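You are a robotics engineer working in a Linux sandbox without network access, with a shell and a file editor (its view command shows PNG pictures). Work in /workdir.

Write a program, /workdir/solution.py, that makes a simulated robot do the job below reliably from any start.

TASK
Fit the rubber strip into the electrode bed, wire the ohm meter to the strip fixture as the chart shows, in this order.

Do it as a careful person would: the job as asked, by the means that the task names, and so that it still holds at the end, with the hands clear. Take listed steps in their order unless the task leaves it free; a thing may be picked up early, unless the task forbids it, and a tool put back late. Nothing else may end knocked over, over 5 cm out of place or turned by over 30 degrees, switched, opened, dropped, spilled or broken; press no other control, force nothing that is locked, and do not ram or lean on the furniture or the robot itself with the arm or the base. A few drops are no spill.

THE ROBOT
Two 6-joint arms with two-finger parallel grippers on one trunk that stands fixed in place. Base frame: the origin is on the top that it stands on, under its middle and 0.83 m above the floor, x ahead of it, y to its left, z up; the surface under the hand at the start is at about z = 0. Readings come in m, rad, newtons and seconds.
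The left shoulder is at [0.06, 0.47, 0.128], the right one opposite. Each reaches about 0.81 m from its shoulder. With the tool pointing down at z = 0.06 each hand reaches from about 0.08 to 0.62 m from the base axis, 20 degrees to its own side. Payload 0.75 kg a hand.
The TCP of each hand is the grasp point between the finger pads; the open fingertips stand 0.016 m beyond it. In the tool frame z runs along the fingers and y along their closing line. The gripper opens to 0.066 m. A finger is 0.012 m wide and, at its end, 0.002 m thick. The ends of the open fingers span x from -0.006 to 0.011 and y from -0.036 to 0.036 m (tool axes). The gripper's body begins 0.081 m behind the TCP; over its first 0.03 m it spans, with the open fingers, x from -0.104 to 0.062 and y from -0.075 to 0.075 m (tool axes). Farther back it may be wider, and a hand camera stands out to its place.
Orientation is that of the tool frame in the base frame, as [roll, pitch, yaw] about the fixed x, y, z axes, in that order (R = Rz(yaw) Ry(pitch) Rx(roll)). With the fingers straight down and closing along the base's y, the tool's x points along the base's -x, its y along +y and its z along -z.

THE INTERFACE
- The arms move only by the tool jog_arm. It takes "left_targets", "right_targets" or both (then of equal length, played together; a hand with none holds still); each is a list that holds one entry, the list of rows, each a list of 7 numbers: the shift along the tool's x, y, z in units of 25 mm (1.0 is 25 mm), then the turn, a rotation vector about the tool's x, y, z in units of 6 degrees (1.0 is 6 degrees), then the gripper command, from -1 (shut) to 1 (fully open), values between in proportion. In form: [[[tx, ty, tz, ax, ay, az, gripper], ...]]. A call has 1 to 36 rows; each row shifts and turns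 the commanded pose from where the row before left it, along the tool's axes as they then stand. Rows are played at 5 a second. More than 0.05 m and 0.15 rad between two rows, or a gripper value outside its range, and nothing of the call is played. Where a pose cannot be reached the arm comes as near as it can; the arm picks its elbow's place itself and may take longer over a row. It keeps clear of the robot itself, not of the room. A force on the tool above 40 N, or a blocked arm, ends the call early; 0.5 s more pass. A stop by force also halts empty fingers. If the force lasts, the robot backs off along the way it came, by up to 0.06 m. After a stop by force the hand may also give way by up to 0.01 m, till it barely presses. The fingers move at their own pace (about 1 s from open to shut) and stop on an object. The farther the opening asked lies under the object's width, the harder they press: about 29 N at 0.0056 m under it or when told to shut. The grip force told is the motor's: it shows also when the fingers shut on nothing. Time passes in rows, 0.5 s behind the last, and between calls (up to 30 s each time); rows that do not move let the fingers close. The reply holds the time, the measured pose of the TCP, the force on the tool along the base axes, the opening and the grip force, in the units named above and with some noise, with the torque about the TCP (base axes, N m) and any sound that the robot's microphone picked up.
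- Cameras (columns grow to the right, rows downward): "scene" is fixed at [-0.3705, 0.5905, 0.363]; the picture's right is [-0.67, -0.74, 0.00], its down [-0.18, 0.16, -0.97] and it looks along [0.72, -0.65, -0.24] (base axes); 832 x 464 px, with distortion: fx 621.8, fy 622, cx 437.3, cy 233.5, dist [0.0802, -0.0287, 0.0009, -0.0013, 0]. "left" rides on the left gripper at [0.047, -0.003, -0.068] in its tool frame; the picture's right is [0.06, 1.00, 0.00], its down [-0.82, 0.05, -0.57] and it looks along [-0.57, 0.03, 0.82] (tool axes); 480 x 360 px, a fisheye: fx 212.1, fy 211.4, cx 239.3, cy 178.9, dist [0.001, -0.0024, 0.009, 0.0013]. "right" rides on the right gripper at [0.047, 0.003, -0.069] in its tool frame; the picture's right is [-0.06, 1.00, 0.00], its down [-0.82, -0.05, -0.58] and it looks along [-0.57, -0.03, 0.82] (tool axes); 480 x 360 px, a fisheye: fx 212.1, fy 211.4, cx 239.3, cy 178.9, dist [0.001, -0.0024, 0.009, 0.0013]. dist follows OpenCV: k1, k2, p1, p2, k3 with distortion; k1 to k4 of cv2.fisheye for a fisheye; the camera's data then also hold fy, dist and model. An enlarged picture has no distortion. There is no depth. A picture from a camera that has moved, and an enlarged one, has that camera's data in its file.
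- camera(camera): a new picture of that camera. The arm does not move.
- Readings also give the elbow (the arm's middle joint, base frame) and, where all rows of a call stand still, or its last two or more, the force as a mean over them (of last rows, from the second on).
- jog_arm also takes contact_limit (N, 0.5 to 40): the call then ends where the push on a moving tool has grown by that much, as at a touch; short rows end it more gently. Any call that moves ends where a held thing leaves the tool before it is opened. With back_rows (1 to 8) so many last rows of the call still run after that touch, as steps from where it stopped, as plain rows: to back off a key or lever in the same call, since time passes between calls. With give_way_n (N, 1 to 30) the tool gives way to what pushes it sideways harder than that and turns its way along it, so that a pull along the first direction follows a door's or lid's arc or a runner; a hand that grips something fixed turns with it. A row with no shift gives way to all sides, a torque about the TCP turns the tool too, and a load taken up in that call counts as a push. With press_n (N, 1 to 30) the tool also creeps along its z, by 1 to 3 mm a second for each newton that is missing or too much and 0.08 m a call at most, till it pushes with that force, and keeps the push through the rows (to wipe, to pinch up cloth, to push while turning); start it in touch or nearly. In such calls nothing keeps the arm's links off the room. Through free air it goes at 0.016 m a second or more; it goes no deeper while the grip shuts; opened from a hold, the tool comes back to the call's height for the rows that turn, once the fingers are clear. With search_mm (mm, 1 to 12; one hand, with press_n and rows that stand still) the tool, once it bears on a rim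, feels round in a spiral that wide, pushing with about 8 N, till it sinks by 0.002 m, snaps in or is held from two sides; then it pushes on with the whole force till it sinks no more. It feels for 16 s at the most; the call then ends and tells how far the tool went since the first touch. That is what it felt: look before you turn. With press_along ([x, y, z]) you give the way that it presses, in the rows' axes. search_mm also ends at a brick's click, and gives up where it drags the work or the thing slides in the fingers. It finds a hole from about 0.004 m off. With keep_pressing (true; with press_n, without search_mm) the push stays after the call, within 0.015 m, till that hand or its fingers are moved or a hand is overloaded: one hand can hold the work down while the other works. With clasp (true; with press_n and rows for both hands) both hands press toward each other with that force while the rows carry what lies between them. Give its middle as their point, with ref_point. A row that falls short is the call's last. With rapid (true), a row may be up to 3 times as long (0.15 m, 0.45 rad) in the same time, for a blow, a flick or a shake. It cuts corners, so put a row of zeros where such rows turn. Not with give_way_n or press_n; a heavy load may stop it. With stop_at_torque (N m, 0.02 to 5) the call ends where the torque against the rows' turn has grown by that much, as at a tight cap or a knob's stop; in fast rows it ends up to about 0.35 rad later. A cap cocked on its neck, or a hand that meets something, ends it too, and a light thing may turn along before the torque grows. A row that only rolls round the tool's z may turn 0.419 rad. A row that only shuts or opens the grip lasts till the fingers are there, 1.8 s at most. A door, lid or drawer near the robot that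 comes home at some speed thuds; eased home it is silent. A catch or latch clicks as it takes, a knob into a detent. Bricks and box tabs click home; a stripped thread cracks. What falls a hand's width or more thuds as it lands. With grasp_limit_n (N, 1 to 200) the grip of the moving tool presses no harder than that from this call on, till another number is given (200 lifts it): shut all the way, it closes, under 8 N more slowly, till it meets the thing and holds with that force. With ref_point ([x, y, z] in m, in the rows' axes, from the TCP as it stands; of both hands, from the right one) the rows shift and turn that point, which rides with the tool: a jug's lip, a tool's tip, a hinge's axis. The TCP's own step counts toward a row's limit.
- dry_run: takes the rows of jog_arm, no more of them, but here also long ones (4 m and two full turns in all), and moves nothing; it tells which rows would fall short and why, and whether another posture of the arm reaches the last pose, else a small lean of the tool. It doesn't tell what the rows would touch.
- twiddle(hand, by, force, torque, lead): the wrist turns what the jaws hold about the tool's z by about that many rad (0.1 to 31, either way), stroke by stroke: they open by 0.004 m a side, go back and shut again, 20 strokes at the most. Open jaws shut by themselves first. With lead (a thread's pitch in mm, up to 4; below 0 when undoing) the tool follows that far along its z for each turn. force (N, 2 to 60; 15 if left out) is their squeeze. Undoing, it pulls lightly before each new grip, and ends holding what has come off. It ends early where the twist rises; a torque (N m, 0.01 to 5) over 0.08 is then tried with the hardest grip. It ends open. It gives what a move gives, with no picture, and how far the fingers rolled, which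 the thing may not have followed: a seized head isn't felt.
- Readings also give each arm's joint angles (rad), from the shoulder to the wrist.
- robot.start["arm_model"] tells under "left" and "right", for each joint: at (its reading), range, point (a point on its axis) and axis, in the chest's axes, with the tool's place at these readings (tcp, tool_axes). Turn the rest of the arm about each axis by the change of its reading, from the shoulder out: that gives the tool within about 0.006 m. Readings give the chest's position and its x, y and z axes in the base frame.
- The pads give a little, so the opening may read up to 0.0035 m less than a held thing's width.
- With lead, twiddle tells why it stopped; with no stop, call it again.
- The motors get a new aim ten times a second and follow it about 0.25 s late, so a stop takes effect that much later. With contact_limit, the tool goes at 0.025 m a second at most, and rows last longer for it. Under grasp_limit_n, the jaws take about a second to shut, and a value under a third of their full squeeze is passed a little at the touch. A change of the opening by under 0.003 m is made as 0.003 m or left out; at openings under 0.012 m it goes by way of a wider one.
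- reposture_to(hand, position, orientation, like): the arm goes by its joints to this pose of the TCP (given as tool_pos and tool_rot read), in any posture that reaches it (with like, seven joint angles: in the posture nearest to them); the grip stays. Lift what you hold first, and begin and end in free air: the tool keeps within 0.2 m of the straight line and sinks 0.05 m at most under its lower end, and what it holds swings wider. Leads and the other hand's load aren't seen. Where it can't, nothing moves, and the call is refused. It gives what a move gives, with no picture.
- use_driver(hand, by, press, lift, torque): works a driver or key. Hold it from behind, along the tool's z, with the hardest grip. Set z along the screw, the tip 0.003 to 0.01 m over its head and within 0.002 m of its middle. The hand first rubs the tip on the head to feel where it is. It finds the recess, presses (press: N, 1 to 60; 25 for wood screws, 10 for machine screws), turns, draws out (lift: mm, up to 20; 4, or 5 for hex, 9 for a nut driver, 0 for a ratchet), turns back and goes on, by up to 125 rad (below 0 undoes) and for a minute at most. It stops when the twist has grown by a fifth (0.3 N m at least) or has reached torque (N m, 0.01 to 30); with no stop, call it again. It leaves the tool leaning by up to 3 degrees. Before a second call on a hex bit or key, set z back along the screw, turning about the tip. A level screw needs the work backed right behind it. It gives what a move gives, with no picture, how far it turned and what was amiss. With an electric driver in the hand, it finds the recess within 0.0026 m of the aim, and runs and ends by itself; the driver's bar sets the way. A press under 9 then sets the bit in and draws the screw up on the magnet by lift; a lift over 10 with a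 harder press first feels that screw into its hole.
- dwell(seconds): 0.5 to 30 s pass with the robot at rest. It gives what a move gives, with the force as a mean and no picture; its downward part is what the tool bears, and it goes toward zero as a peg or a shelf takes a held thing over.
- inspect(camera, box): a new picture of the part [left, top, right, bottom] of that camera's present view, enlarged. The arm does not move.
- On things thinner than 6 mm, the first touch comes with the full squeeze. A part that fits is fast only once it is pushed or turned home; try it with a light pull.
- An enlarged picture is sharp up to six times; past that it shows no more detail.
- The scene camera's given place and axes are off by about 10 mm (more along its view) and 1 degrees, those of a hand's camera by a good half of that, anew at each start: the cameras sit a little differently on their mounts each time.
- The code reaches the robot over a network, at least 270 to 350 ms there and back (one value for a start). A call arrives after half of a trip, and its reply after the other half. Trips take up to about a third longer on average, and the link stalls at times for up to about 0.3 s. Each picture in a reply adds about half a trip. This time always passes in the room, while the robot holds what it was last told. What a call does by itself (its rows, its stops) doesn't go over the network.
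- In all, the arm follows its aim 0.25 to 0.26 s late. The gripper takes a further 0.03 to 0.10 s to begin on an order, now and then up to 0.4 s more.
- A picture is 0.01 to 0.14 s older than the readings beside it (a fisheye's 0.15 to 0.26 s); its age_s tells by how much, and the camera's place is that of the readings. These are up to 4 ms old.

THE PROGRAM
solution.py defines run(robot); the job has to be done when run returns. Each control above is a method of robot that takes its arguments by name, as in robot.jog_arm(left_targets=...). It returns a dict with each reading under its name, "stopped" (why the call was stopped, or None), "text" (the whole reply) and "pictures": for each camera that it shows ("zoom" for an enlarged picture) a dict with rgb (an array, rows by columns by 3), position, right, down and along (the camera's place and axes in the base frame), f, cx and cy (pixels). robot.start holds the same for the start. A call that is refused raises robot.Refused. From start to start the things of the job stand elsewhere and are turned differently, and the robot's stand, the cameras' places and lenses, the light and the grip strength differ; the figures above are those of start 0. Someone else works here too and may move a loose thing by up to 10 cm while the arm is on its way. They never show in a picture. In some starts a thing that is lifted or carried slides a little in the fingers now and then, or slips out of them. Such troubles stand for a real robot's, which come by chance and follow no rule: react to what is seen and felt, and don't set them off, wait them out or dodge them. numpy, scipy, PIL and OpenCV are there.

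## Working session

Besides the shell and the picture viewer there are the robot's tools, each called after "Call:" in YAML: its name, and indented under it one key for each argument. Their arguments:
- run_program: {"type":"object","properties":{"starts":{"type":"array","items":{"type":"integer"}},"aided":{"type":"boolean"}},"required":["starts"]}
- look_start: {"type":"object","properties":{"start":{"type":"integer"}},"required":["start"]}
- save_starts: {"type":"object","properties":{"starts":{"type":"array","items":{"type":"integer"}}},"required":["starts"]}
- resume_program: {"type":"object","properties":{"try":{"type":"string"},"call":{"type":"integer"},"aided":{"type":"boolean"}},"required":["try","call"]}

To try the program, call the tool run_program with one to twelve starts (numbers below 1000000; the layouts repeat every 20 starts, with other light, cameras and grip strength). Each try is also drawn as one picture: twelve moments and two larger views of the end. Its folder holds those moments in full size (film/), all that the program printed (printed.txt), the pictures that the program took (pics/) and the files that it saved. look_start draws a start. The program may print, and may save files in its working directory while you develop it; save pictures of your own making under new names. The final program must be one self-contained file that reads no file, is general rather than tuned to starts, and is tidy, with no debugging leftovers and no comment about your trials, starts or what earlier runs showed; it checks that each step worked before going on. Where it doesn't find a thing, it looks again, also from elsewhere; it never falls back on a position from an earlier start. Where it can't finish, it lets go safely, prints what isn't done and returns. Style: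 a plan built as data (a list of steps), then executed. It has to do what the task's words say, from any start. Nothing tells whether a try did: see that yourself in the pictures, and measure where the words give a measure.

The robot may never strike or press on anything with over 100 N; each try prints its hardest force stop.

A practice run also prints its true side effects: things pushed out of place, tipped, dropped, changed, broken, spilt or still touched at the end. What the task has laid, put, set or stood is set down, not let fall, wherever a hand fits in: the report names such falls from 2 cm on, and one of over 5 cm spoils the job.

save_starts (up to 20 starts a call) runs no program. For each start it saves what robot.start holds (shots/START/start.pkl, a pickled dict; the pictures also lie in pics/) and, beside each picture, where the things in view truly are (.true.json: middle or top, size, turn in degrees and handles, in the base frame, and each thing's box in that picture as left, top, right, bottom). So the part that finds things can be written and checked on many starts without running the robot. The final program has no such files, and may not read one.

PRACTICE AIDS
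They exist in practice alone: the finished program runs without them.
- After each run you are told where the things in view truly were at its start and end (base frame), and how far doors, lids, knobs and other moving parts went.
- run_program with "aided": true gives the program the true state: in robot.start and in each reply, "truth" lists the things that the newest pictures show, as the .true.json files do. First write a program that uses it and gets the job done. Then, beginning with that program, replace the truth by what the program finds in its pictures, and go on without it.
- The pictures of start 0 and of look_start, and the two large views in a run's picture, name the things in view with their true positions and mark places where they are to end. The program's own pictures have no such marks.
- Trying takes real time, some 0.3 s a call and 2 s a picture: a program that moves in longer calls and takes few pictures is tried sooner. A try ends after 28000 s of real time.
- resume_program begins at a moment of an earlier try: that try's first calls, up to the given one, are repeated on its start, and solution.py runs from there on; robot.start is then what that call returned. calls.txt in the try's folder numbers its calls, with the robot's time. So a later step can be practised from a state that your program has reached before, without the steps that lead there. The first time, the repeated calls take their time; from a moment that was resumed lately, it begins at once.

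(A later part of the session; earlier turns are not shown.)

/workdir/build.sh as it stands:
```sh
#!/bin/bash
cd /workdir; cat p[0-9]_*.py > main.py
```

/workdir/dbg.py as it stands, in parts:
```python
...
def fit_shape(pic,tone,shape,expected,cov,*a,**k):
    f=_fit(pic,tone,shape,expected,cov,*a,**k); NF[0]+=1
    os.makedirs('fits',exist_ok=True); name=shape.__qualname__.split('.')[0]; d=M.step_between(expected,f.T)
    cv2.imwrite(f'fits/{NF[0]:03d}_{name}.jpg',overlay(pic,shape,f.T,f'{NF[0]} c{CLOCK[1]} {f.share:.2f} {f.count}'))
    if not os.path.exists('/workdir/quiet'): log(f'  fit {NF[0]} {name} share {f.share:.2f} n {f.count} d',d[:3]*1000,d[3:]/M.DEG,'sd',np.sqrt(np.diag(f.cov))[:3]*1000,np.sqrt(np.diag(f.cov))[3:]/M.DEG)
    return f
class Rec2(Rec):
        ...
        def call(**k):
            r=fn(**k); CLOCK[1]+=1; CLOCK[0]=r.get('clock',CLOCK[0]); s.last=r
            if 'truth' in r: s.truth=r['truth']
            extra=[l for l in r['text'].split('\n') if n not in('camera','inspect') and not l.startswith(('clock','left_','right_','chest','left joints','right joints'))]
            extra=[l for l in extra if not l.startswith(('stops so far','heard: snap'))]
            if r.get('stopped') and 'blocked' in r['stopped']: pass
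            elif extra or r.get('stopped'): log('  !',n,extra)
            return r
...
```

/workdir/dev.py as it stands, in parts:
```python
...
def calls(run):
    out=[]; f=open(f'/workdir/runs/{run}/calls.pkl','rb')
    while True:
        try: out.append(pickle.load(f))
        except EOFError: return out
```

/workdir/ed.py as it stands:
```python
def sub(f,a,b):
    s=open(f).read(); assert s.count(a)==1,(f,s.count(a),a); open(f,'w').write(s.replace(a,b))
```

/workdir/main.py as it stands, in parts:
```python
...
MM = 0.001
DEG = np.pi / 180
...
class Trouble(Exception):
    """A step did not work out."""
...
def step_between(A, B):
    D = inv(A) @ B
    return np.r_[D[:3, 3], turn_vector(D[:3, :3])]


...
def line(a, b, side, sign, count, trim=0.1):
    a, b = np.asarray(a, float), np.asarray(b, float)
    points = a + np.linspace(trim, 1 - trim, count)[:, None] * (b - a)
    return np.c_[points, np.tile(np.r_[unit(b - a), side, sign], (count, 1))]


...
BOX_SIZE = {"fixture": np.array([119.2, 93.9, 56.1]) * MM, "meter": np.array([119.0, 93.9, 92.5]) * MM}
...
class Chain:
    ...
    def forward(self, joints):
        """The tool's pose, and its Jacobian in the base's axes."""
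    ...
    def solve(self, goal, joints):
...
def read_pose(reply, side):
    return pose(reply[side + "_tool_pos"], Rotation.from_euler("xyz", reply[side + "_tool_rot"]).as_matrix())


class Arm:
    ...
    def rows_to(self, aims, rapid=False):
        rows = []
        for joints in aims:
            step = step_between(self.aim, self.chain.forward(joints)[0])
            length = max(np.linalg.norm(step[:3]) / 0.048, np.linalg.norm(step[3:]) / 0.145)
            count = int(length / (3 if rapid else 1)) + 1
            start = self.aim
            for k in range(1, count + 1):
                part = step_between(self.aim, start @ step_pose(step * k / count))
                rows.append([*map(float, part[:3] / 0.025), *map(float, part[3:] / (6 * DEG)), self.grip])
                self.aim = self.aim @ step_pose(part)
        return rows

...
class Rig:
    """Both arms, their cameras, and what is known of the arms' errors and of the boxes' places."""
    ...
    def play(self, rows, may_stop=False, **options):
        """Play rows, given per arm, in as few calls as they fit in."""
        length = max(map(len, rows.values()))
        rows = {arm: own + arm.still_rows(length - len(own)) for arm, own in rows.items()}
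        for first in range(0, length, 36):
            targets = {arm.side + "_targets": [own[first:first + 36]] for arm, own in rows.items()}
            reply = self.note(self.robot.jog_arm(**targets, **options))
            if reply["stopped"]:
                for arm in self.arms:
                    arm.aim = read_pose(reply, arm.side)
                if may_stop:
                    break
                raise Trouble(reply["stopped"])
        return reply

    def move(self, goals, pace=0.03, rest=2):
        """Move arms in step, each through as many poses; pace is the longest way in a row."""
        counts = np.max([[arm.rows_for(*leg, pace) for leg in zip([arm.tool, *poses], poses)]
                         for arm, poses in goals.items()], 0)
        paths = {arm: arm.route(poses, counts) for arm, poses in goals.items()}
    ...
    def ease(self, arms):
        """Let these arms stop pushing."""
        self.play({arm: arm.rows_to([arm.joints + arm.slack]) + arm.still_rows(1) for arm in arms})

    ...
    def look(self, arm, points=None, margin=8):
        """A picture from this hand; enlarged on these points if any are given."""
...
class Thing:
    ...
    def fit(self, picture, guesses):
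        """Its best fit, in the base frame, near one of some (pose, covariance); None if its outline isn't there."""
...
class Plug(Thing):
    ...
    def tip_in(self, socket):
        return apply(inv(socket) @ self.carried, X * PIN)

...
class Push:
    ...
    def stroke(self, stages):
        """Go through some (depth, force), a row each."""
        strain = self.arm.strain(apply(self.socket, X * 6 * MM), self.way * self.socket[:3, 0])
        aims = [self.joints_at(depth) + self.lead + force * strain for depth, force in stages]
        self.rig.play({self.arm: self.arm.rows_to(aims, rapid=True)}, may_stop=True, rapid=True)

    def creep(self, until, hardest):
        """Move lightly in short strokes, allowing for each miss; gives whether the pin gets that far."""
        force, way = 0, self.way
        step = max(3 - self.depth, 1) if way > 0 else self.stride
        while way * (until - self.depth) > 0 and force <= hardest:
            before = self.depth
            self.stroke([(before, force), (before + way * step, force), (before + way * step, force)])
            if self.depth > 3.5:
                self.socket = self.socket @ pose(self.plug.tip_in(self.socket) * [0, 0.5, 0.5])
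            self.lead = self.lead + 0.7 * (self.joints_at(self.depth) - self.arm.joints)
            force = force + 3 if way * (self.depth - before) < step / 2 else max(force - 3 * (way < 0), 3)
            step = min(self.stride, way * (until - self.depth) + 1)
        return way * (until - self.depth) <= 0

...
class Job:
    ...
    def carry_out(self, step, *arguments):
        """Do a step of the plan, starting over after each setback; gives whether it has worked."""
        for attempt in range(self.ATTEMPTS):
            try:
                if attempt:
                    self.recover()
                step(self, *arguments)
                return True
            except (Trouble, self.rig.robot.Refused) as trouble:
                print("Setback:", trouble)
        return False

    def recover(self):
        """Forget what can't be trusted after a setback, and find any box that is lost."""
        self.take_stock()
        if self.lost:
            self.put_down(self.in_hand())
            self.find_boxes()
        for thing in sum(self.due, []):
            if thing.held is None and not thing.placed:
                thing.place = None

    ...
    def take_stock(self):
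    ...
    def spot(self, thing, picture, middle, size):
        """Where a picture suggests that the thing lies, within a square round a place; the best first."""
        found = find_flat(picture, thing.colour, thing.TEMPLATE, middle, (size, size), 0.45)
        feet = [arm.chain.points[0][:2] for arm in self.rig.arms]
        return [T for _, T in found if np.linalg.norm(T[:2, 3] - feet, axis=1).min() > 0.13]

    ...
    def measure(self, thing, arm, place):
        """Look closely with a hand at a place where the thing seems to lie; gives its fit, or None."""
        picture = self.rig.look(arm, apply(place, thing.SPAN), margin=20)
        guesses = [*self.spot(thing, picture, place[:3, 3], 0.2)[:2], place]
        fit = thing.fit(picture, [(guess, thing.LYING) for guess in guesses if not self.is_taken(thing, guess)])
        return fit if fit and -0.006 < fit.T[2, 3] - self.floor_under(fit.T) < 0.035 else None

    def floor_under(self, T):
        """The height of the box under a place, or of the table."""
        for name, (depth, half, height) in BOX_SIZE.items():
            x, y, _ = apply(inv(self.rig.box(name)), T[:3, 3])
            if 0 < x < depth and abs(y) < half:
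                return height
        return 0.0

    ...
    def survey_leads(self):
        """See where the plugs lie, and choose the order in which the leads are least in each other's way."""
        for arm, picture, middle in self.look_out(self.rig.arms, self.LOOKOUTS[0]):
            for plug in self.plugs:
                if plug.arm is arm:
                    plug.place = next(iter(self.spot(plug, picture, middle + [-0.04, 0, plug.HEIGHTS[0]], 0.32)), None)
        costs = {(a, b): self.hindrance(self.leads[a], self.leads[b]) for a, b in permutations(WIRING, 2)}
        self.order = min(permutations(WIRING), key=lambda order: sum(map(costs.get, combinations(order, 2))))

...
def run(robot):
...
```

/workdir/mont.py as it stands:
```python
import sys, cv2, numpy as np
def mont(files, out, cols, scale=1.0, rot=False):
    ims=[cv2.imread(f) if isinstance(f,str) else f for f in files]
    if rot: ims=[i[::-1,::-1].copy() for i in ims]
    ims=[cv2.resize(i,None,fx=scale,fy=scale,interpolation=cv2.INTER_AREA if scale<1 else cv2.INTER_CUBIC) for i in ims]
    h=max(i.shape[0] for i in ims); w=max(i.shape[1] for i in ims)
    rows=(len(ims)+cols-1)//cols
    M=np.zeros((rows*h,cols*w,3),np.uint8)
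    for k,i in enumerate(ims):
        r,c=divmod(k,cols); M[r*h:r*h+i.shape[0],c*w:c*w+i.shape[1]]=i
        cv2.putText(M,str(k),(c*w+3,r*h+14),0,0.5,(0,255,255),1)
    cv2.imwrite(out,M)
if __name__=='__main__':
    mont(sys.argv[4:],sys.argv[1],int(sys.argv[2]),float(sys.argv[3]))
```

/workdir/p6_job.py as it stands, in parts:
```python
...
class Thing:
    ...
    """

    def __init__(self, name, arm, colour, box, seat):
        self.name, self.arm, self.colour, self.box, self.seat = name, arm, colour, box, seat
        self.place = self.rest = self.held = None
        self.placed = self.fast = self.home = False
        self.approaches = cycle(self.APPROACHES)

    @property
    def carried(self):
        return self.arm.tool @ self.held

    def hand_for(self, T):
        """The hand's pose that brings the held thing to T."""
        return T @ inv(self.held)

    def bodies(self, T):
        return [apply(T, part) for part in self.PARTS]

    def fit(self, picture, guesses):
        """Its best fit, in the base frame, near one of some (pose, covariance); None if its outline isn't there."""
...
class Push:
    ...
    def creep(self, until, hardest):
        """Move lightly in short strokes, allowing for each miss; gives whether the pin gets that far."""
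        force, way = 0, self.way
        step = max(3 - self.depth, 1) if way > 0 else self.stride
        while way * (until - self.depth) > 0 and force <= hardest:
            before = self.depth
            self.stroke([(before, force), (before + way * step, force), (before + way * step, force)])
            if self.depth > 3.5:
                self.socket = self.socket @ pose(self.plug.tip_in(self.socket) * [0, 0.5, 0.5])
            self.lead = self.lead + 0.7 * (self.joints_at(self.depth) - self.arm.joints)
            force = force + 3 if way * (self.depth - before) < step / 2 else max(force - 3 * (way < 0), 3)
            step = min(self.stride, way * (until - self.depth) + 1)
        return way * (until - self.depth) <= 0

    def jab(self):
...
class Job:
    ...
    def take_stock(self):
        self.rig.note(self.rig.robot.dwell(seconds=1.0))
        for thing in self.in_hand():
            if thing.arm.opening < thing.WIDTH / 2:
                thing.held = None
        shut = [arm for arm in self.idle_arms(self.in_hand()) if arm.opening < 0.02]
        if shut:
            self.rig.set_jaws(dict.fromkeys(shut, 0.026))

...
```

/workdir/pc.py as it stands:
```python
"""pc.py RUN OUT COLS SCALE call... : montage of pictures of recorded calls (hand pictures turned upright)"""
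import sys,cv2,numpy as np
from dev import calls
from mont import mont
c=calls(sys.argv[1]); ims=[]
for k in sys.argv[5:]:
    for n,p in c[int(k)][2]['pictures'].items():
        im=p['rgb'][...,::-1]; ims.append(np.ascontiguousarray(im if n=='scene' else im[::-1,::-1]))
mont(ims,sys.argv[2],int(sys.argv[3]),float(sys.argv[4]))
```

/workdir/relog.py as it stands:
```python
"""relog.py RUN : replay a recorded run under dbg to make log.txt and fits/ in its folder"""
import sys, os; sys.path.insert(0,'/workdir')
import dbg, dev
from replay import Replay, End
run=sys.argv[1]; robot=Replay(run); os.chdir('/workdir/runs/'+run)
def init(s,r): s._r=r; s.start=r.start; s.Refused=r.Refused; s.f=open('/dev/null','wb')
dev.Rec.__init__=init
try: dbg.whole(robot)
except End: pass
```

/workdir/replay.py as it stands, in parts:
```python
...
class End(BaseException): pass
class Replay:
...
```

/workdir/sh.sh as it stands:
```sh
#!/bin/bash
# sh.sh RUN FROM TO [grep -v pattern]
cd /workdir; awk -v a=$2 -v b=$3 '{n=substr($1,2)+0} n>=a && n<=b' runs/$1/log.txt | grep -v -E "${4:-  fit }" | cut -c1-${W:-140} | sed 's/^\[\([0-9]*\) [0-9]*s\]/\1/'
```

```bash
cd /workdir && cat > t_slack.py <<'E'
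import sys, main as M, numpy as np
from replay import Replay, End
np.set_printoptions(precision=0,suppress=True,linewidth=200)
robot=Replay(sys.argv[1]); a,b=int(sys.argv[2]),int(sys.argv[3])
note=M.Rig.note
def noted(rig,reply):
    r=note(rig,reply)
    if a<=robot.n<=b:
        k=robot.c[robot.n][1]; n=[len(v[0]) for key,v in k.items() if key.endswith('targets')]
        print(robot.n,n,'%.1f'%reply['clock'],*[f'{arm.side[0]} slack {arm.slack*1000} behind {(arm.chain.solve(arm.aim,arm.joints)-arm.joints)*1000}' for arm in rig.arms])
    if robot.n>b: raise End()
    return r
M.Rig.note=noted
try: M.run(robot)
except End: pass
E
python3 t_slack.py 031_start315 179 215; python3 - <<'E'
from dev import calls
c=calls('031_start315'); print(c[186][2]['text']); print(c[185][2]['right_joint angles'],c[186][2]['right_joint angles']); print(c[0][2]['arm_model']['right']['range'])
E
```

```text
179 [2, 2] 315.0 l slack [ 1. -7.  1.  5.  2. -5.] behind [ 1. -7.  1.  5.  2. -5.] r slack [-2. -6.  1.  2. -7.  2.] behind [-2. -6.  1.  2. -7.  2.]
180 [4, 4] 316.8 l slack [ 1. -7.  1.  5.  2. -5.] behind [ 1. -7.  0.  5.  8. -5.] r slack [-2. -6.  1.  2. -7.  2.] behind [-2. -7.  9.  2. -9.  2.]
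181 [4, 4] 318.5 l slack [ 1. -7.  1.  5.  2. -5.] behind [  2. -19.  -3.   5.   6.  -1.] r slack [-2. -6.  1.  2. -7.  2.] behind [  1. -29.   3.   4. -10.  -2.]
182 [7, 7] 320.7 l slack [ 1. -7.  2.  1.  2. -0.] behind [ 4.  4. -8.  2.  7. -5.] r slack [ -1. -13.   6.   0. -11.   1.] behind [  2. -19.  11.  -3.  -5.  10.]
185 [36, 36] 330.8 l slack [ 2. -8. -2.  7.  3. -7.] behind [-10.  -5. 104. 117. -67. 185.] r slack [ 0. -7.  6.  2. -1.  8.] behind [  25.  -32.  139.  139. -110.  274.]
186 [10, 10] 332.1 l slack [ 2. -8. -2.  7.  3. -7.] behind [-10.  10.  83.  86. -63. 136.] r slack [ 0. -7.  6.  2. -1.  8.] behind [ 21. -18. 119. 110. -97. 228.]
189 [6, 6] 335.7 l slack [ -8.  -2.  78.  81. -59. 134.] behind [ 10.  45.  67.  84. -67. 138.] r slack [ 19. -30. 113. 105. -93. 226.] behind [  44.   20.  101.  115. -113.  230.]
192 [6, 6] 339.2 l slack [  3.  22.  66.  87. -62. 138.] behind [ 13.  54.  62.  84. -71. 135.] r slack [  37.   -1.   99.  109. -105.  230.] behind [  44.   39.   89.  116. -116.  218.]
193 [9, 9] 341.9 l slack [  8.  36.  60.  88. -65. 134.] behind [ 13.  53.  61.  90. -72. 126.] r slack [  41.   18.   89.  117. -110.  221.] behind [  38.   40.   81.  120. -109.  214.]
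194 [9] 344.6 l slack [ 10.  39.  57.  92. -67. 128.] behind [ 13.  53.  60.  90. -71. 126.] r slack [  40.   24.   81.  121. -107.  215.] behind [  38.   39.   82.  119. -117.  216.]
195 [4, 4] 346.6 l slack [ 10.  39.  57.  92. -67. 128.] behind [ 13.  52.  60.  90. -71. 132.] r slack [  40.   26.   78.  123. -111.  214.] behind [  38.   39.   80.  119. -117.  209.]
196 [11, 11] 349.7 l slack [ 10.  39.  57.  92. -67. 128.] behind [  27.  -10.   98.   38. -104.  161.] r slack [  40.   26.   78.  123. -111.  214.] behind [  94.  -19.  121.    3. -176.  312.]
199 [19, 19] 355.6 l slack [  20.    2.  103.   43. -108.  159.] behind [-20.  20.  65.  -2.  -6. 160.] r slack [  77.   -7.  126.    8. -180.  310.] behind [ -8. -25. 141. -80.   2. 296.]
202 [7, 7] 359.1 l slack [-18.   8.  70.   3.  -2. 162.] behind [-54.   8.  96.  12. -53. 134.] r slack [ -6. -37. 147. -75.   6. 298.] behind [-36. -70. 235. -22. -80. 265.]
203 [9, 9] 361.7 l slack [-52.  -4. 102.   7. -57. 136.] behind [-53.   6. 102.  -4. -63. 146.] r slack [-34. -82. 240. -27. -84. 267.] behind [-35. -73. 243. -38. -98. 271.]
206 [9, 9] 365.7 l slack [-51.  -6. 108.  -9. -59. 148.] behind [-54.   6. 109.  -7. -61. 149.] r slack [ -33.  -85.  249.  -43. -102.  273.] behind [-38. -75. 245. -45. -97. 273.]
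207 [9, 9] 368.4 l slack [-51.  -6. 112. -11. -58. 150.] behind [-52.   4. 105.  -4. -57. 149.] r slack [ -35.  -86.  250.  -48. -101.  274.] behind [-37. -74. 246. -51. -98. 279.]
208 [9] 371.0 l slack [-50.  -8. 111.  -9. -55. 151.] behind [-51.   7. 103.  -6. -59. 148.] r slack [ -35.  -86.  251.  -53. -102.  279.] behind [-37. -74. 247. -50. -98. 279.]
209 [9] 373.7 l slack [-50.  -6. 110. -10. -55. 150.] behind [-55.   4. 106.  -3. -59. 142.] r slack [ -35.  -86.  251.  -53. -102.  279.] behind [ -37.  -75.  249.  -50. -100.  279.]
210 [9] 376.3 l slack [-52.  -7. 111.  -9. -55. 146.] behind [-52.   3. 110.  -6. -59. 152.] r slack [ -35.  -86.  251.  -53. -102.  279.] behind [-37. -76. 251. -51. -99. 279.]
211 [3] 377.8 l slack [-51.  -9. 114. -10. -55. 151.] behind [-54.   4. 108.  -9. -60. 153.] r slack [ -35.  -86.  251.  -53. -102.  279.] behind [-37. -76. 251. -51. -99. 279.]
212 [3] 379.3 l slack [-51.  -9. 114. -10. -55. 151.] behind [-66.   0. 111. -15. -62. 148.] r slack [ -35.  -86.  251.  -53. -102.  279.] behind [-37. -77. 251. -51. -99. 279.]
213 [4] 380.6 l slack [-51.  -9. 114. -10. -55. 151.] behind [-72. -18. 136. -27. -86. 146.] r slack [ -35.  -86.  251.  -53. -102.  279.] behind [-36. -77. 251. -53. -99. 281.]
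214 [3] 382.1 l slack [-51.  -9. 114. -10. -55. 151.] behind [-46.  31.  43.   8.  38.  47.] r slack [ -35.  -86.  251.  -53. -102.  279.] behind [ 1.  1. -1. -1.  2.  3.]
215 [3] 383.5 l slack [-51.  -9. 114. -10. -55. 151.] behind [-35.  24.  41.   7.  30.  55.] r slack [ -35.  -86.  251.  -53. -102.  279.] behind [ 1.  1. -1. -1.  3.  3.]
clock: 332.1
left_tool_pos: [0.186, 0.2501, 0.0796]
left_tool_rot: [-3.049, 0.383, -1.869]
left_contact_force: [0.2, -4.0, -1.2]
left_wrist_torque: [0.12, -0.01, -0.05]
left_opening: 0.0222
left_grasp_force: 0.1
left_joint angles: [1.276, -0.038, 0.0, 2.196, -0.302, 1.267, 2.662]
left_elbow: [0.0741, 0.424, 0.43]
right_tool_pos: [0.1274, -0.1631, 0.0772]
right_tool_rot: [3.033, 0.377, 1.562]
right_contact_force: [1.2, 6.0, -0.1]
right_wrist_torque: [-0.13, -0.02, 0.02]
right_opening: 0.0217
right_grasp_force: 0.1
right_joint angles: [1.449, 0.213, 0.0, 1.871, -0.15, 1.422, 3.058]
right_elbow: [0.0749, -0.349, 0.4091]
right hand out of reach, approached as far as the arm can: row 2 (row 2: joint 6 at its end (1 is at the shoulder); short by 0.005 m and 0.035 rad)
left joints allow a turn about the tool's z of: [5.585, -0.349]
right joints allow a turn about the tool's z of: [0.0, -6.109]
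chest position: [0.0002, -0.0002, 0.128]
chest axes: [[1.0, 0.0, 0.0], [0.0, 1.0, 0.0], [0.0, 0.0, 1.0]]
[1.445, 0.225, 0.0, 1.85, -0.18, 1.435, 3.012] [1.449, 0.213, 0.0, 1.871, -0.15, 1.422, 3.058]
[[-3.05433, 3.05433], [-1.81514, 1.22173], [0.0, 0.0], [0.03491, 3.10669], [-3.05433, 3.05433], [-1.8326, 2.19911], [-3.05433, 3.05433]]
```

```bash
cd /workdir && python3 - <<'E'
from dev import calls
import glob,os,collections
c=calls('031_start315'); print([k for k in c[186][2] if not k.startswith(('left_','right_'))], c[186][2]['stopped'])
cnt=collections.Counter()
import re
for r in sorted(glob.glob('runs/03[01]_*'))+sorted(glob.glob('runs/026_*')):
    for k,(n,kw,rep) in enumerate(calls(os.path.basename(r))):
        if n in('jog_arm','dwell'):
            for l in rep['text'].split('\n'):
                if not l.startswith(('clock','left_','right_','chest','left joints','right joints','stops so far')):
                    cnt[re.sub(r'[\d.]+','#',l)[:150]]+=1
                    if 'reach' in l or 'short' in l or 'limit' in l: print(r,k,l[:150])
for k,v in cnt.most_common(): print(v,k)
E
for r in 302 312 304 310 308; do echo == $r; grep -E "PRINT|END.*False|pull|rest_for|search|-> False" runs/031_start$r/log.txt | cut -c1-150; done
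```

```text
['stopped', 'text', 'clock', 'right hand out of reach, approached as far as the arm can', "left joints allow a turn about the tool's z of", "right joints allow a turn about the tool's z of", 'chest position', 'chest axes', 'pictures'] None
runs/031_start315 186 right hand out of reach, approached as far as the arm can: row 2 (row 2: joint 6 at its end (1 is at the shoulder); short by 0.005 m and 0.035 rad)
runs/031_start315 213 stopped in row 3 (left hand): the force on the tool passed its limit at 40 N (the readings are from after the stop); the commanded pose is now the mea
runs/026_start103 199 stopped in row 3 (left hand): the force on the tool passed its limit at 40 N (the readings are from after the stop); the commanded pose is now the mea
runs/026_start103 234 stopped in row 3 (left hand): the force on the tool passed its limit at 40 N (the readings are from after the stop); the commanded pose is now the mea
runs/026_start103 249 stopped in row 3 (left hand): the force on the tool passed its limit at 44 N (the readings are from after the stop); the commanded pose is now the mea
runs/026_start103 251 stopped in row 3 (left hand): the force on the tool passed its limit at 44 N (the readings are from after the stop); the commanded pose is now the mea
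runs/026_start103 292 stopped in row 3 (left hand): the force on the tool passed its limit at 42 N (the readings are from after the stop); the commanded pose is now the mea
runs/026_start103 347 stopped in row 3 (left hand): the force on the tool passed its limit at 40 N (the readings are from after the stop); the commanded pose is now the mea
runs/026_start103 385 stopped in row 3 (left hand): the force on the tool passed its limit at 40 N (the readings are from after the stop); the commanded pose is now the mea
runs/026_start103 386 stopped in row 3 (left hand): the force on the tool passed its limit at 40 N (the readings are from after the stop); the commanded pose is now the mea
runs/026_start103 409 stopped in row 3 (left hand): the force on the tool passed its limit at 40 N (the readings are from after the stop); the commanded pose is now the mea
runs/026_start103 411 stopped in row 3 (left hand): the force on the tool passed its limit at 43 N (the readings are from after the stop); the commanded pose is now the mea
runs/026_start103 413 stopped in row 3 (left hand): the force on the tool passed its limit at 42 N (the readings are from after the stop); the commanded pose is now the mea
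runs/026_start109 98 stopped in row 3 (left hand): the force on the tool passed its limit at 42 N (the readings are from after the stop); the commanded pose is now the mea
runs/026_start109 109 stopped in row 5 (left hand): the force on the tool passed its limit at 41 N (the readings are from after the stop); the commanded pose is now the mea
runs/026_start109 120 stopped in row 5 (left hand): the force on the tool passed its limit at 40 N (the readings are from after the stop); the commanded pose is now the mea
runs/026_start109 131 stopped in row 6 (left hand): the force on the tool passed its limit at 41 N (the readings are from after the stop); the commanded pose is now the mea
runs/026_start109 142 stopped in row 4 (left hand): the force on the tool passed its limit at 47 N (the readings are from after the stop); the commanded pose is now the mea
runs/026_start109 153 stopped in row 5 (left hand): the force on the tool passed its limit at 42 N (the readings are from after the stop); the commanded pose is now the mea
runs/026_start109 164 stopped in row 5 (left hand): the force on the tool passed its limit at 44 N (the readings are from after the stop); the commanded pose is now the mea
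runs/026_start109 175 stopped in row 5 (left hand): the force on the tool passed its limit at 41 N (the readings are from after the stop); the commanded pose is now the mea
runs/026_start109 186 stopped in row 6 (left hand): the force on the tool passed its limit at 44 N (the readings are from after the stop); the commanded pose is now the mea
runs/026_start109 197 stopped in row 6 (left hand): the force on the tool passed its limit at 40 N (the readings are from after the stop); the commanded pose is now the mea
runs/026_start109 208 stopped in row 5 (left hand): the force on the tool passed its limit at 44 N (the readings are from after the stop); the commanded pose is now the mea
runs/026_start119 154 stopped in row 1 (left hand): the force on the tool passed its limit at 44 N (the readings are from after the stop); the commanded pose is now the mea
runs/026_start119 169 stopped in row 1 (left hand): the force on the tool passed its limit at 40 N (the readings are from after the stop); the commanded pose is now the mea
runs/026_start119 183 stopped in row 1 (left hand): the force on the tool passed its limit at 40 N (the readings are from after the stop); the commanded pose is now the mea
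275 heard: snap
132 stopped in row # (right hand): the arm was blocked; the commanded pose is now the measured one
28 stopped in row # (left hand): the arm was blocked; the commanded pose is now the measured one
26 stopped in row # (left hand): the force on the tool passed its limit at # N (the readings are from after the stop); the commanded pose is now the meas
1 right hand out of reach, approached as far as the arm can: row # (row #: joint # at its end (# is at the shoulder); short by # m and # rad)
== 302
[85 154s] PRINT Setback: the black plug for D isn't where it was
[86 158s] > search black plug for FORCE - black plug for D
[222 390s] PRINT The strip is in its bed and all five leads are plugged in.
== 312
[54 105s] PRINT Setback: the black plug for D isn't where it was
[55 108s] > search black plug for FORCE - black plug for D
[195 369s]   END red plug for A jab fast False F 14 depth 18.0 from 5.6
[195 369s] > pull red plug for A  14.0   0.0   0.0   0.0   0.0   0.0 J3 1.23 roll 0
[258 486s] PRINT The strip is in its bed and all five leads are plugged in.
== 304
[273 490s] PRINT The strip is in its bed and all five leads are plugged in.
== 310
[111 213s]   END black plug for FORCE - jab fast False F 14 depth 15.6 from 5.7
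[111 213s] > pull black plug for FORCE -  14.0  -0.0   0.0   0.0   0.0   0.0 J3 1.69 roll 0
[263 493s]   END blue plug for C jab fast False F 14 depth 14.5 from 4.3
[263 493s] > pull blue plug for C  14.0   0.0   0.0   0.0   0.0   0.0 J3 1.53 roll 0
[292 547s] PRINT The strip is in its bed and all five leads are plugged in.
== 308
[210 376s]   END blue plug for SENSE - jab fast False F 14 depth 16.3 from 3.6
[210 376s] > pull blue plug for SENSE -  14.0   0.0   0.0   0.0   0.0   0.0 J3 1.84 roll 0
[243 436s] PRINT The strip is in its bed and all five leads are plugged in.
```

```bash
cd /workdir && cat > fitsat.py <<'E'
"""fitsat.py RUN OUT COLS SCALE call... : fits made at those calls (needs fits/index.txt)"""
import sys
from mont import mont
run=sys.argv[1]; idx=[l.split() for l in open(f'runs/{run}/fits/index.txt')]
sel=[l for l in idx if l[1] in sys.argv[5:]]
for l in sel: print(*l)
mont([f'runs/{run}/fits/{l[0]}' for l in sel],sys.argv[2],int(sys.argv[3]),float(sys.argv[4]))
E
python3 - <<'E'
from ed import sub
sub('dbg.py',"    if not os.path.exists('/workdir/quiet')","    open('fits/index.txt','w' if NF[0]==1 else 'a').write(f'{NF[0]:03d}_{name}.jpg {CLOCK[1]} {f.share:.2f} {f.count}\\n')\n    if not os.path.exists('/workdir/quiet')")
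E
(python3 relog.py 031_start302 & python3 relog.py 031_start312; wait) >/dev/null; python3 fitsat.py 031_start302 v/a.png 3 1 85; python3 fitsat.py 031_start312 v/b.png 3 1 54; python3 mont.py v/c.png 1 1 v/a.png v/b.png
```

```text
052_Plug.jpg 85 0.28 34
053_Plug.jpg 85 0.22 27
054_Plug.jpg 85 0.33 37
034_Plug.jpg 54 0.19 24
```

View /workdir/v/c.png

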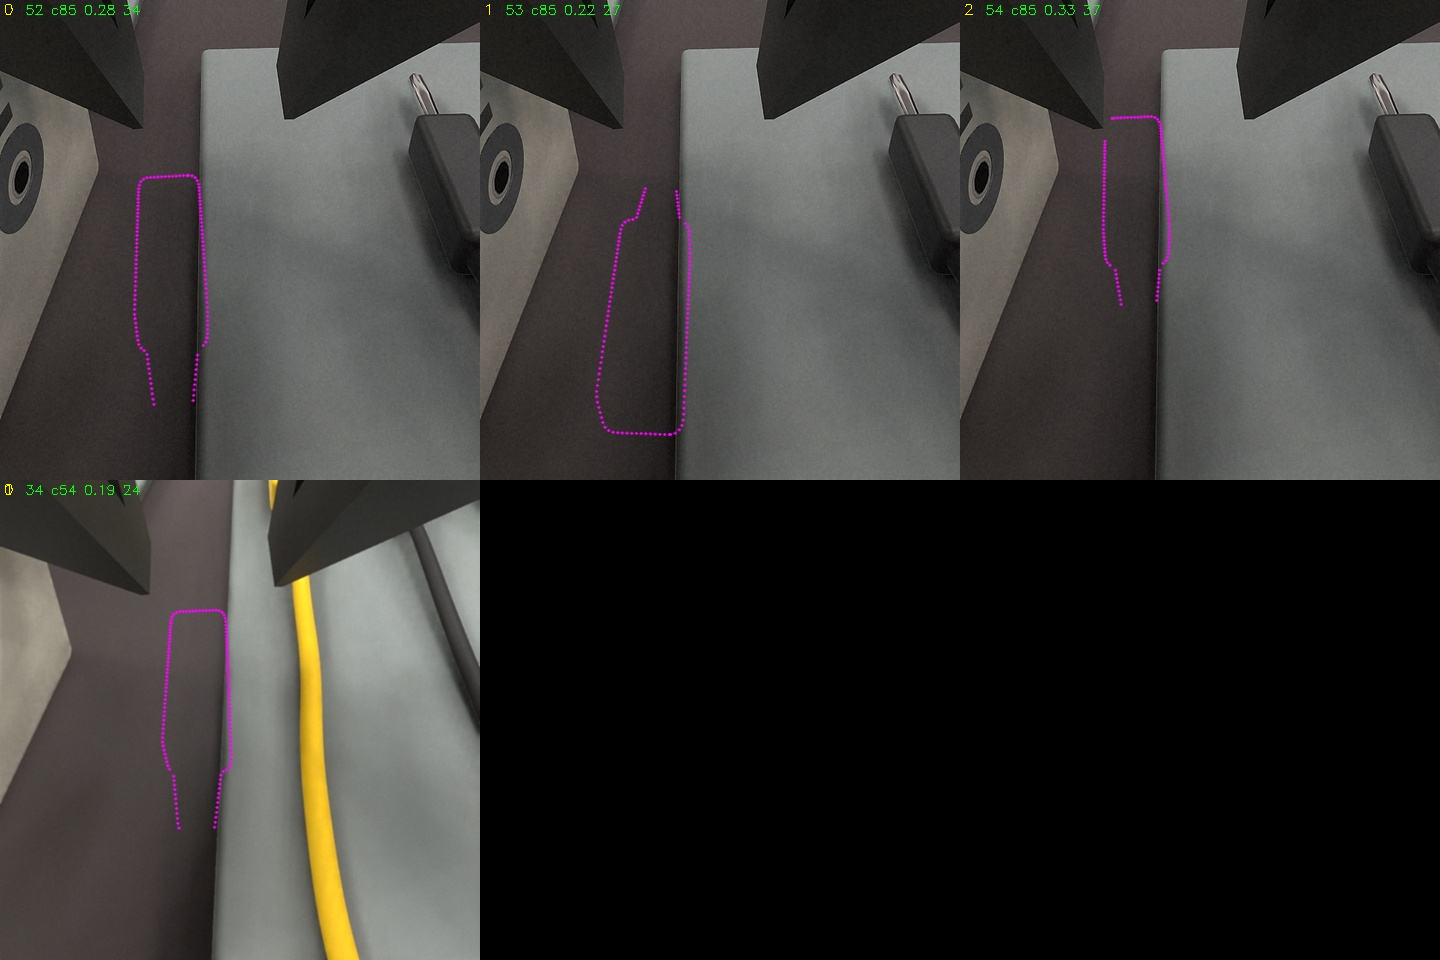

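```bash
cd /workdir && timeout 550 python3 - <<'E'
from dev import calls
import glob,os,collections,re
cnt=collections.Counter()
for r in sorted(glob.glob('runs/0[012]*')):
    if not os.path.exists(r+'/calls.pkl') or '026_' in r: continue
    try: c=calls(os.path.basename(r))
    except Exception as e: continue
    for k,(n,kw,rep) in enumerate(c):
        if n in('jog_arm','dwell'):
            for l in rep['text'].split('\n'):
                if not l.startswith(('clock','left_','right_','chest','left joints','right joints','stops so far')):
                    cnt[re.sub(r'[\d.]+','#',l)[:220]]+=1
for k,v in cnt.most_common(): print(v,k)
E
```

```text
94 heard: snap
37 head pan, tilt: [#, #]
23 stopped in row # (right hand): the arm was blocked; the commanded pose is now the measured one
6 stopped in row # (right hand): the force on the tool passed its limit at # N (the readings are from after the stop); the commanded pose is now the measured one
5 left hand out of reach, approached as far as the arm can: row # (row #: joint # at its end (# is at the shoulder); short by # m and # rad)
2 stopped in row # (left hand): the arm was blocked; the commanded pose is now the measured one
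2 right hand out of reach, approached as far as the arm can: row # (row #: the arm is stretched; short by # m and # rad)
2 stopped in row # (left hand): the held thing left the tool; the commanded pose is now the measured one
1 heard: snap, snap
1 stopped in row # (left hand): the force on the tool passed its limit at # N (the readings are from after the stop); the commanded pose is now the measured one
1 heard: thud
1 right hand out of reach, approached as far as the arm can: row # (row #: joint # at its end (# is at the shoulder); short by # m and # rad)
```

```bash
cd /workdir && python3 - <<'E'
from ed import sub
f='p5_arm.py'
sub(f,'''        for joints in aims:
            step = step_between(self.aim, self.chain.forward(joints)[0])
''','''        for joints in np.clip(aims, self.chain.low + 0.5 * DEG, self.chain.high - 0.5 * DEG):
            step = step_between(self.aim, self.chain.forward(joints)[0])
''')
sub(f,'''            reply = self.note(self.robot.jog_arm(**targets, **options))
            if reply["stopped"]:
                for arm in self.arms:
                    arm.aim = read_pose(reply, arm.side)
                if may_stop:
                    break
                raise Trouble(reply["stopped"])
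        return reply
''','''            reply = self.note(self.robot.jog_arm(**targets, **options))
            if reply["stopped"]:
                for arm in self.arms:
                    arm.aim = read_pose(reply, arm.side)
                if may_stop:
                    return
                raise Trouble(reply["stopped"])
            if "out of reach" in reply["text"]:
                self.note(self.robot.dwell(seconds=0.5))
                for arm in rows:
                    arm.aim = arm.chain.forward(arm.joints + arm.slack)[0]
                raise Trouble("a move has fallen short")
''')
f='p6_job.py'
sub(f,'''            self.stroke([(before, force), (before + way * step, force), (before + way * step, force)])
''','''            self.stroke([(before, force), (before + way * step, force), (before + way * step, force)])
            if self.arm.opening < self.plug.WIDTH / 2 or np.abs(self.plug.tip_in(self.socket)[1:]).max() > 5 * MM:
                self.rig.ease([self.arm])
                raise Trouble(f"the {self.plug.name} has left the line of its socket")
''')
sub(f,'''                if attempt:
                    self.recover()
''','''                if attempt:
                    self.recover(doubt_boxes=attempt % 3 == 0)
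''')
sub(f,'''    def recover(self):
        """Forget what can't be trusted after a setback, and find any box that is lost."""
        self.take_stock()
        if self.lost:
''','''    def recover(self, doubt_boxes):
        """Forget what can't be trusted after a setback, and find any box that is lost."""
        self.take_stock()
        if doubt_boxes:
            self.lost.update(BOX_SIZE)
        if self.lost:
''')
sub(f,'''    def floor_under(self, T):''','''    def locate(self, thing, arm, picture, middle, size):
        """The thing's pose at the first place that a hand's picture suggests and a close look bears out, or None."""
        fits = (self.measure(thing, arm, guess) for guess in self.spot(thing, picture, middle, size)[:3])
        return next((fit.T for fit in fits if fit), None)

    def floor_under(self, T):''')
sub(f,'''                    plug.place = next(iter(self.spot(plug, picture, middle + [-0.04, 0, plug.HEIGHTS[0]], 0.32)), None)
''','''                    plug.place = self.locate(plug, arm, picture, middle + [-0.04, 0, plug.HEIGHTS[0]], 0.32)
''')
E
./build.sh; python3 t_unused.py; grep -n "def survey_strip" -A9 main.py; grep -n "= .*\.play(\|return .*\.play(" main.py; for r in 300 301 305 306 317 318; do :; done; grep -h "Strip" runs/031_start3{02,12}/fits/index.txt | head -20
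```

```text
unused def run
undefined set()
long [] lines 1572
1385:    def survey_strip(self):
1386-        rig, strip = self.rig, self.strip
1387-        beside = apply(rig.box("fixture"), [0.03, -0.21, 0])
1388-        self.travel({strip.arm: hand_pose(beside + [-0.08, 0, 0.2])})
1389-        guesses = self.spot(strip, rig.look(strip.arm), beside + Z * strip.HEIGHTS[0], 0.4)
1390-        fits = [fit for guess in guesses[:3] if (fit := self.measure(strip, strip.arm, guess))]
1391-        strip.place = max(fits, key=lambda fit: fit.share).T if fits else None
1392-
1393-    def lay_strip(self):
1394-        self.install([self.strip])
023_Strip.jpg 23 1.00 159
024_Strip.jpg 24 0.31 45
025_Strip.jpg 24 0.37 54
026_Strip.jpg 25 1.00 159
027_Strip.jpg 28 0.83 115
028_Strip.jpg 28 0.91 125
029_Strip.jpg 33 0.96 98
030_Strip.jpg 35 0.83 85
031_Strip.jpg 35 0.83 85
034_Strip.jpg 47 1.00 70
048_Strip.jpg 82 0.93 65
076_Strip.jpg 123 1.00 70
095_Strip.jpg 154 0.96 67
115_Strip.jpg 185 0.99 69
140_Strip.jpg 220 0.99 68
023_Strip.jpg 23 1.00 159
024_Strip.jpg 24 1.00 159
025_Strip.jpg 25 1.00 159
026_Strip.jpg 28 0.99 140
027_Strip.jpg 34 0.93 100
```

```bash
cd /workdir && python3 - <<'E'
from ed import sub
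f='p6_job.py'
sub(f,'''            if self.arm.opening < self.plug.WIDTH / 2 or np.abs(self.plug.tip_in(self.socket)[1:]).max() > 5 * MM:
                self.rig.ease([self.arm])
                raise Trouble(f"the {self.plug.name} has left the line of its socket")
''','''            if self.arm.opening < self.plug.WIDTH / 2 or np.abs(self.plug.tip_in(self.socket)[1:]).max() > 5 * MM:
                return False
''')
sub(f,'''        """Move lightly in short strokes, allowing for each miss; gives whether the pin gets that far."""''',
'''        """Move lightly in short strokes, allowing for each miss; gives whether the pin gets that far in line."""''')
sub(f,'''        """The thing's pose at the first place that a hand's picture suggests and a close look bears out, or None."""
        fits = (self.measure(thing, arm, guess) for guess in self.spot(thing, picture, middle, size)[:3])
        return next((fit.T for fit in fits if fit), None)
''','''        """The thing's pose at a place that a hand's picture suggests and a close look bears out, or None."""
        guesses = self.spot(thing, picture, middle, size)[:3]
        fits = [fit for guess in guesses if (fit := self.measure(thing, arm, guess))]
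        return max(fits, key=lambda fit: fit.share).T if fits else None
''')
sub(f,'''        guesses = self.spot(strip, rig.look(strip.arm), beside + Z * strip.HEIGHTS[0], 0.4)
        fits = [fit for guess in guesses[:3] if (fit := self.measure(strip, strip.arm, guess))]
        strip.place = max(fits, key=lambda fit: fit.share).T if fits else None
''','''        strip.place = self.locate(strip, strip.arm, rig.look(strip.arm), beside + Z * strip.HEIGHTS[0], 0.4)
''')
E
./build.sh; python3 t_unused.py; W=150 ./sh.sh 031_start310 100 135 'home\?'; W=150 ./sh.sh 031_start308 200 243
```

```text
unused def run
undefined set()
long [] lines 1570
100   run_up left [-1.9   1.79 -0.76] F [-2.7  4.2  0.6] right [-2.26  0.35 -3.15] F [-2.8 -3.2 -0.1]
103   run_up left [-0.07 -0.21 -0.02] F [-3.3  5.  -1.2] right [ 0.08 -1.11  0.13] F [-2.7 -4.2  0.1]
104   run_up right [-0.54 -0.52 -1.4 ] F [-3.3 -4.4  0.1]
105   run_up right [ 1.46  1.54 -0.14] F [-2.3 -5.3 -0.2]
106   run_up right [-0.58  0.99  0.94] F [-2.3 -5.5  0.6]
107   run_up right [-0.01 -1.22 -0.27] F [-3.5 -4.4  0.6]
107 > push black plug for FORCE -  -1.4  -1.3   0.5  -0.2  -0.0   0.0 J3 1.73 roll 0
108   F  0.0 goal  3.0   2.9  -0.4   0.5  -0.1   0.0  -0.1 [-2.9  5.6  0.8]  
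109   F  3.0 goal  4.5   5.7   0.3   0.6   0.0  -0.1   0.2 [-5.   5.4  0.1]  
110   JAB 33.0 F 14.0  15.6  -0.1   0.2   0.1   0.5   0.3 [-6.4  0.6  4.2]  
111   END black plug for FORCE - jab fast False F 14 depth 15.6 from 5.7
111 > pull black plug for FORCE -  14.0  -0.0   0.0   0.0   0.0   0.0 J3 1.69 roll 0
112   F  0.0 goal 10.2  13.9   0.1   0.0   0.1  -0.1   0.0 [ 5.3 -7.4 -3.2]  
113   F  3.0 goal 10.1  13.9   0.2   0.1   0.0  -0.4   0.1 [ 6.7 -4.  -4.8]  
114   F  6.0 goal 10.0  12.8   0.1  -0.0  -0.1  -0.2   0.1 [ 9.  -5.9 -2.3]  
115   F  9.0 goal  9.0   8.2   0.1  -0.3   0.1   0.2   0.6 [ 7.8 -1.   0.1]  
116   F  6.0 goal  4.4   3.3  -0.2  -0.1  -0.2   0.2  -0.1 [ 4.7 -0.5  1.3]  
117   F  3.0 goal -0.5   2.8  -0.3   0.1  -0.1  -0.1  -0.3 [ 4.5 -3.6 -2.8]  
118   F  6.0 goal -1.0 -12.9  -9.0  -1.2   0.0   0.0  -1.8 [ 3.3 -6.6 -1.1]  
119 > push black plug for D  -1.0   0.2  -0.1   0.1  -0.1  -0.1 J3 1.72 roll 0
120   F  0.0 goal  3.0   3.2   0.0   0.5   0.1  -0.1  -0.1 [-4.3 -5.5 -0.7]  
121   F  3.0 goal  4.5   4.9   0.1   0.5  -0.1   0.0   0.5 [-5.5 -3.6  0.3]  
122   JAB 33.0 F 14.0  19.7   0.3  -0.5  -0.0   0.5  -0.4 [-4.2 -1.5 -4. ] snap 
123   END black plug for D jab fast True F 14 depth 19.6 from 4.9
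123 > release black plug for D
126 > aim_plugs black plug for FORCE -
131   run_up left [-0.94  1.2  -0.83] F [-3.1  5.1 -0.3]
133   run_up left [-0.49 -0.8  -0.26] F [-2.8  5.3 -0.6]
134   run_up left [ 0.43 -1.4   0.92] F [-3.1  5.3 -0.4]
135   run_up left [-0.97  0.1  -0.85] F [-3.6  5.3 -0.5]
201   run_up left [-0.93  0.84 -0.74] F [-2.   4.   0.1] right [ 0.17 -1.19 -1.53] F [-2.7 -5.6 -0.1]
204   run_up left [ 0.94 -0.96  0.75] F [-3.2  4.1  0.5] right [-0.68 -0.53 -0.58] F [-2.7 -5.3 -0.1]
205   run_up left [ 1.21 -0.64  0.43] F [-2.3  4.9  0.7] right [0.43 0.28 1.04] F [-2.1 -4.3  0.3]
206   run_up right [-0.62  0.36 -0.41] F [-2.1 -5.   0.5]
206 > push blue plug for SENSE -  -0.7  -1.1   0.8  -0.2  -0.1   0.1 J3 1.87 roll 0
207   F  0.0 goal  3.0   2.0   0.8   0.7  -0.1   0.1  -0.1 [-3.6  4.3  0.1]  
208   F  3.0 goal  4.5   3.6   0.2   0.1   0.4   0.1   0.1 [-4.   2.3 -0.1]  
209   JAB 33.0 F 14.0  16.3   0.1   0.2  -0.2   0.1   0.4 [-5.6  1.8  0.8]  
210   END blue plug for SENSE - jab fast False F 14 depth 16.3 from 3.6
210 > pull blue plug for SENSE -  14.0   0.0   0.0   0.0   0.0   0.0 J3 1.84 roll 0
211   F  0.0 goal 10.3  14.0  -0.0  -0.1   0.1  -0.1  -0.2 [  7.2  -9.9 -10. ]  
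212   F  3.0 goal 10.3  14.0   0.1  -0.1   0.2  -0.4  -0.2 [ 9.6 -8.2 -6.3]  
213   F  6.0 goal 10.3  13.5   0.4  -0.3   0.1  -0.2  -0.2 [13.3 -7.2 -8.4]  
214   F  9.0 goal  9.8  13.1   0.6  -0.3   0.1  -0.1  -0.2 [16.6 -7.2 -8.2]  
215   F 12.0 goal  9.4  -4.1  -3.4  -1.0  -0.2   1.3   0.1 [ 2.6 -2.4 -1. ]  
216 > push blue plug for C  -1.9   0.9  -0.0   0.1  -0.1  -0.2 J3 1.63 roll 0
217   F  0.0 goal  3.0   1.7  -0.4   0.0  -0.1  -0.1   0.1 [-2.3 -5.3  0.1]  
218   F  3.0 goal  4.5   5.4   0.5   0.4  -0.0  -0.1  -0.0 [-5.6 -6.   1.5]  
219   JAB 33.0 F 14.0  18.9   1.0  -0.2  -0.1   0.5  -0.3 [-8.9 -6.4  4.7] snap 
220   END blue plug for C jab fast True F 14 depth 18.9 from 5.4
220 > release blue plug for C
223 > aim_plugs blue plug for SENSE -
228   run_up left [ 0.15  1.68 -0.51] F [-2.2  3.8  0.5]
230   run_up left [ 0.38 -0.35 -0.16] F [-3.   3.8  0. ]
230 > push blue plug for SENSE -  -2.1  -0.3  -0.2   0.2  -0.0   0.0 J3 1.88 roll 0
231   F  0.0 goal  3.0   1.3   1.2  -0.0   0.2   0.0  -0.2 [-2.3  3.1  0.7]  
232   F  3.0 goal  4.5   2.4  -0.0   0.2   0.1   0.1  -0.2 [-5.2  2.6  0.3]  
233   F  6.0 goal  4.5   3.6  -0.4   0.3  -0.0   0.0  -0.1 [-4.8  0.  -1.2]  
234   JAB 33.0 F 14.0  19.0  -0.4  -0.7  -0.1   0.2   0.6 [-3.9 -1.7  2.1] snap 
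235   END blue plug for SENSE - jab fast True F 14 depth 19.0 from 3.6
235 > release blue plug for SENSE -
238 > review left right
240   home? red plug for FORCE + fast True -> True  -0.5   0.0  -0.0   0.0   0.0   0.0 []
240   home? yellow plug for SENSE + fast True -> True  -0.2   0.0   0.0   0.0   0.0   0.0 []
240   home? green plug for GUARD fast True -> True  -0.1  -0.0   0.0   0.0   0.0   0.0 []
240   home? blue plug for SENSE - fast True -> True  -0.1   0.0   0.0   0.0   0.0   0.0 []
240   home? black plug for FORCE - fast True -> True  -0.3   0.0  -0.0   0.0   0.0   0.0 []
241   home? strip fast False -> True  -0.0  -0.2   0.2   1.0   0.0   0.0 []
241   home? red plug for A fast True -> True   0.6   0.0   0.0   0.0   0.0   0.0 []
241   home? yellow plug for B fast True -> True   0.8   0.0   0.0   0.0   0.0   0.0 []
241   home? green plug for E fast True -> True   0.3  -0.0   0.0   0.0   0.0   0.0 []
241   home? blue plug for C fast True -> True   0.7  -0.0   0.0   0.0   0.0   0.0 []
241   home? black plug for D fast True -> True   0.5  -0.0  -0.0   0.0   0.0   0.0 []
241   boxes fixture [361.8  -66.64] 2.9 meter [357.89 160.7 ] -0.4
243 PRINT The strip is in its bed and all five leads are plugged in.
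```

```bash
cd /workdir && python3 - <<'E'
from ed import sub
f='p6_job.py'
sub(f,'''            if self.arm.opening < self.plug.WIDTH / 2 or np.abs(self.plug.tip_in(self.socket)[1:]).max() > 5 * MM:
                return False
''','''            if way > 0 and np.abs(self.plug.tip_in(self.socket)[1:]).max() > 5 * MM:
                return False
''')
sub(f,'''        return way * (until - self.depth) <= 0
''','''        return way * (until - self.depth) <= 0 and self.plug.gripped
''')
sub(f,'''    def hand_for(self, T):''','''    @property
    def gripped(self):
        return self.arm.opening > self.WIDTH / 2

    def hand_for(self, T):''')
sub(f,'''            if thing.arm.opening < thing.WIDTH / 2:
                thing.held = None''','''            if not thing.gripped:
                thing.held = None''')
sub(f,'''        if thing.arm.opening < thing.WIDTH / 2:
            raise''','''        if not thing.gripped:
            raise''')
E
./build.sh; python3 t_unused.py; ls shots | head -30 | tr '\n' ' '; python3 pc.py 031_start300 v/a.png 4 0.75 3 5 7 8 10 11 13 14 16 17 19 20
```

```text
unused def run
undefined set()
long [] lines 1574
0 1 10 11 12 13 14 15 16 17 18 19 2 3 4 5 6 7 8 9 
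```

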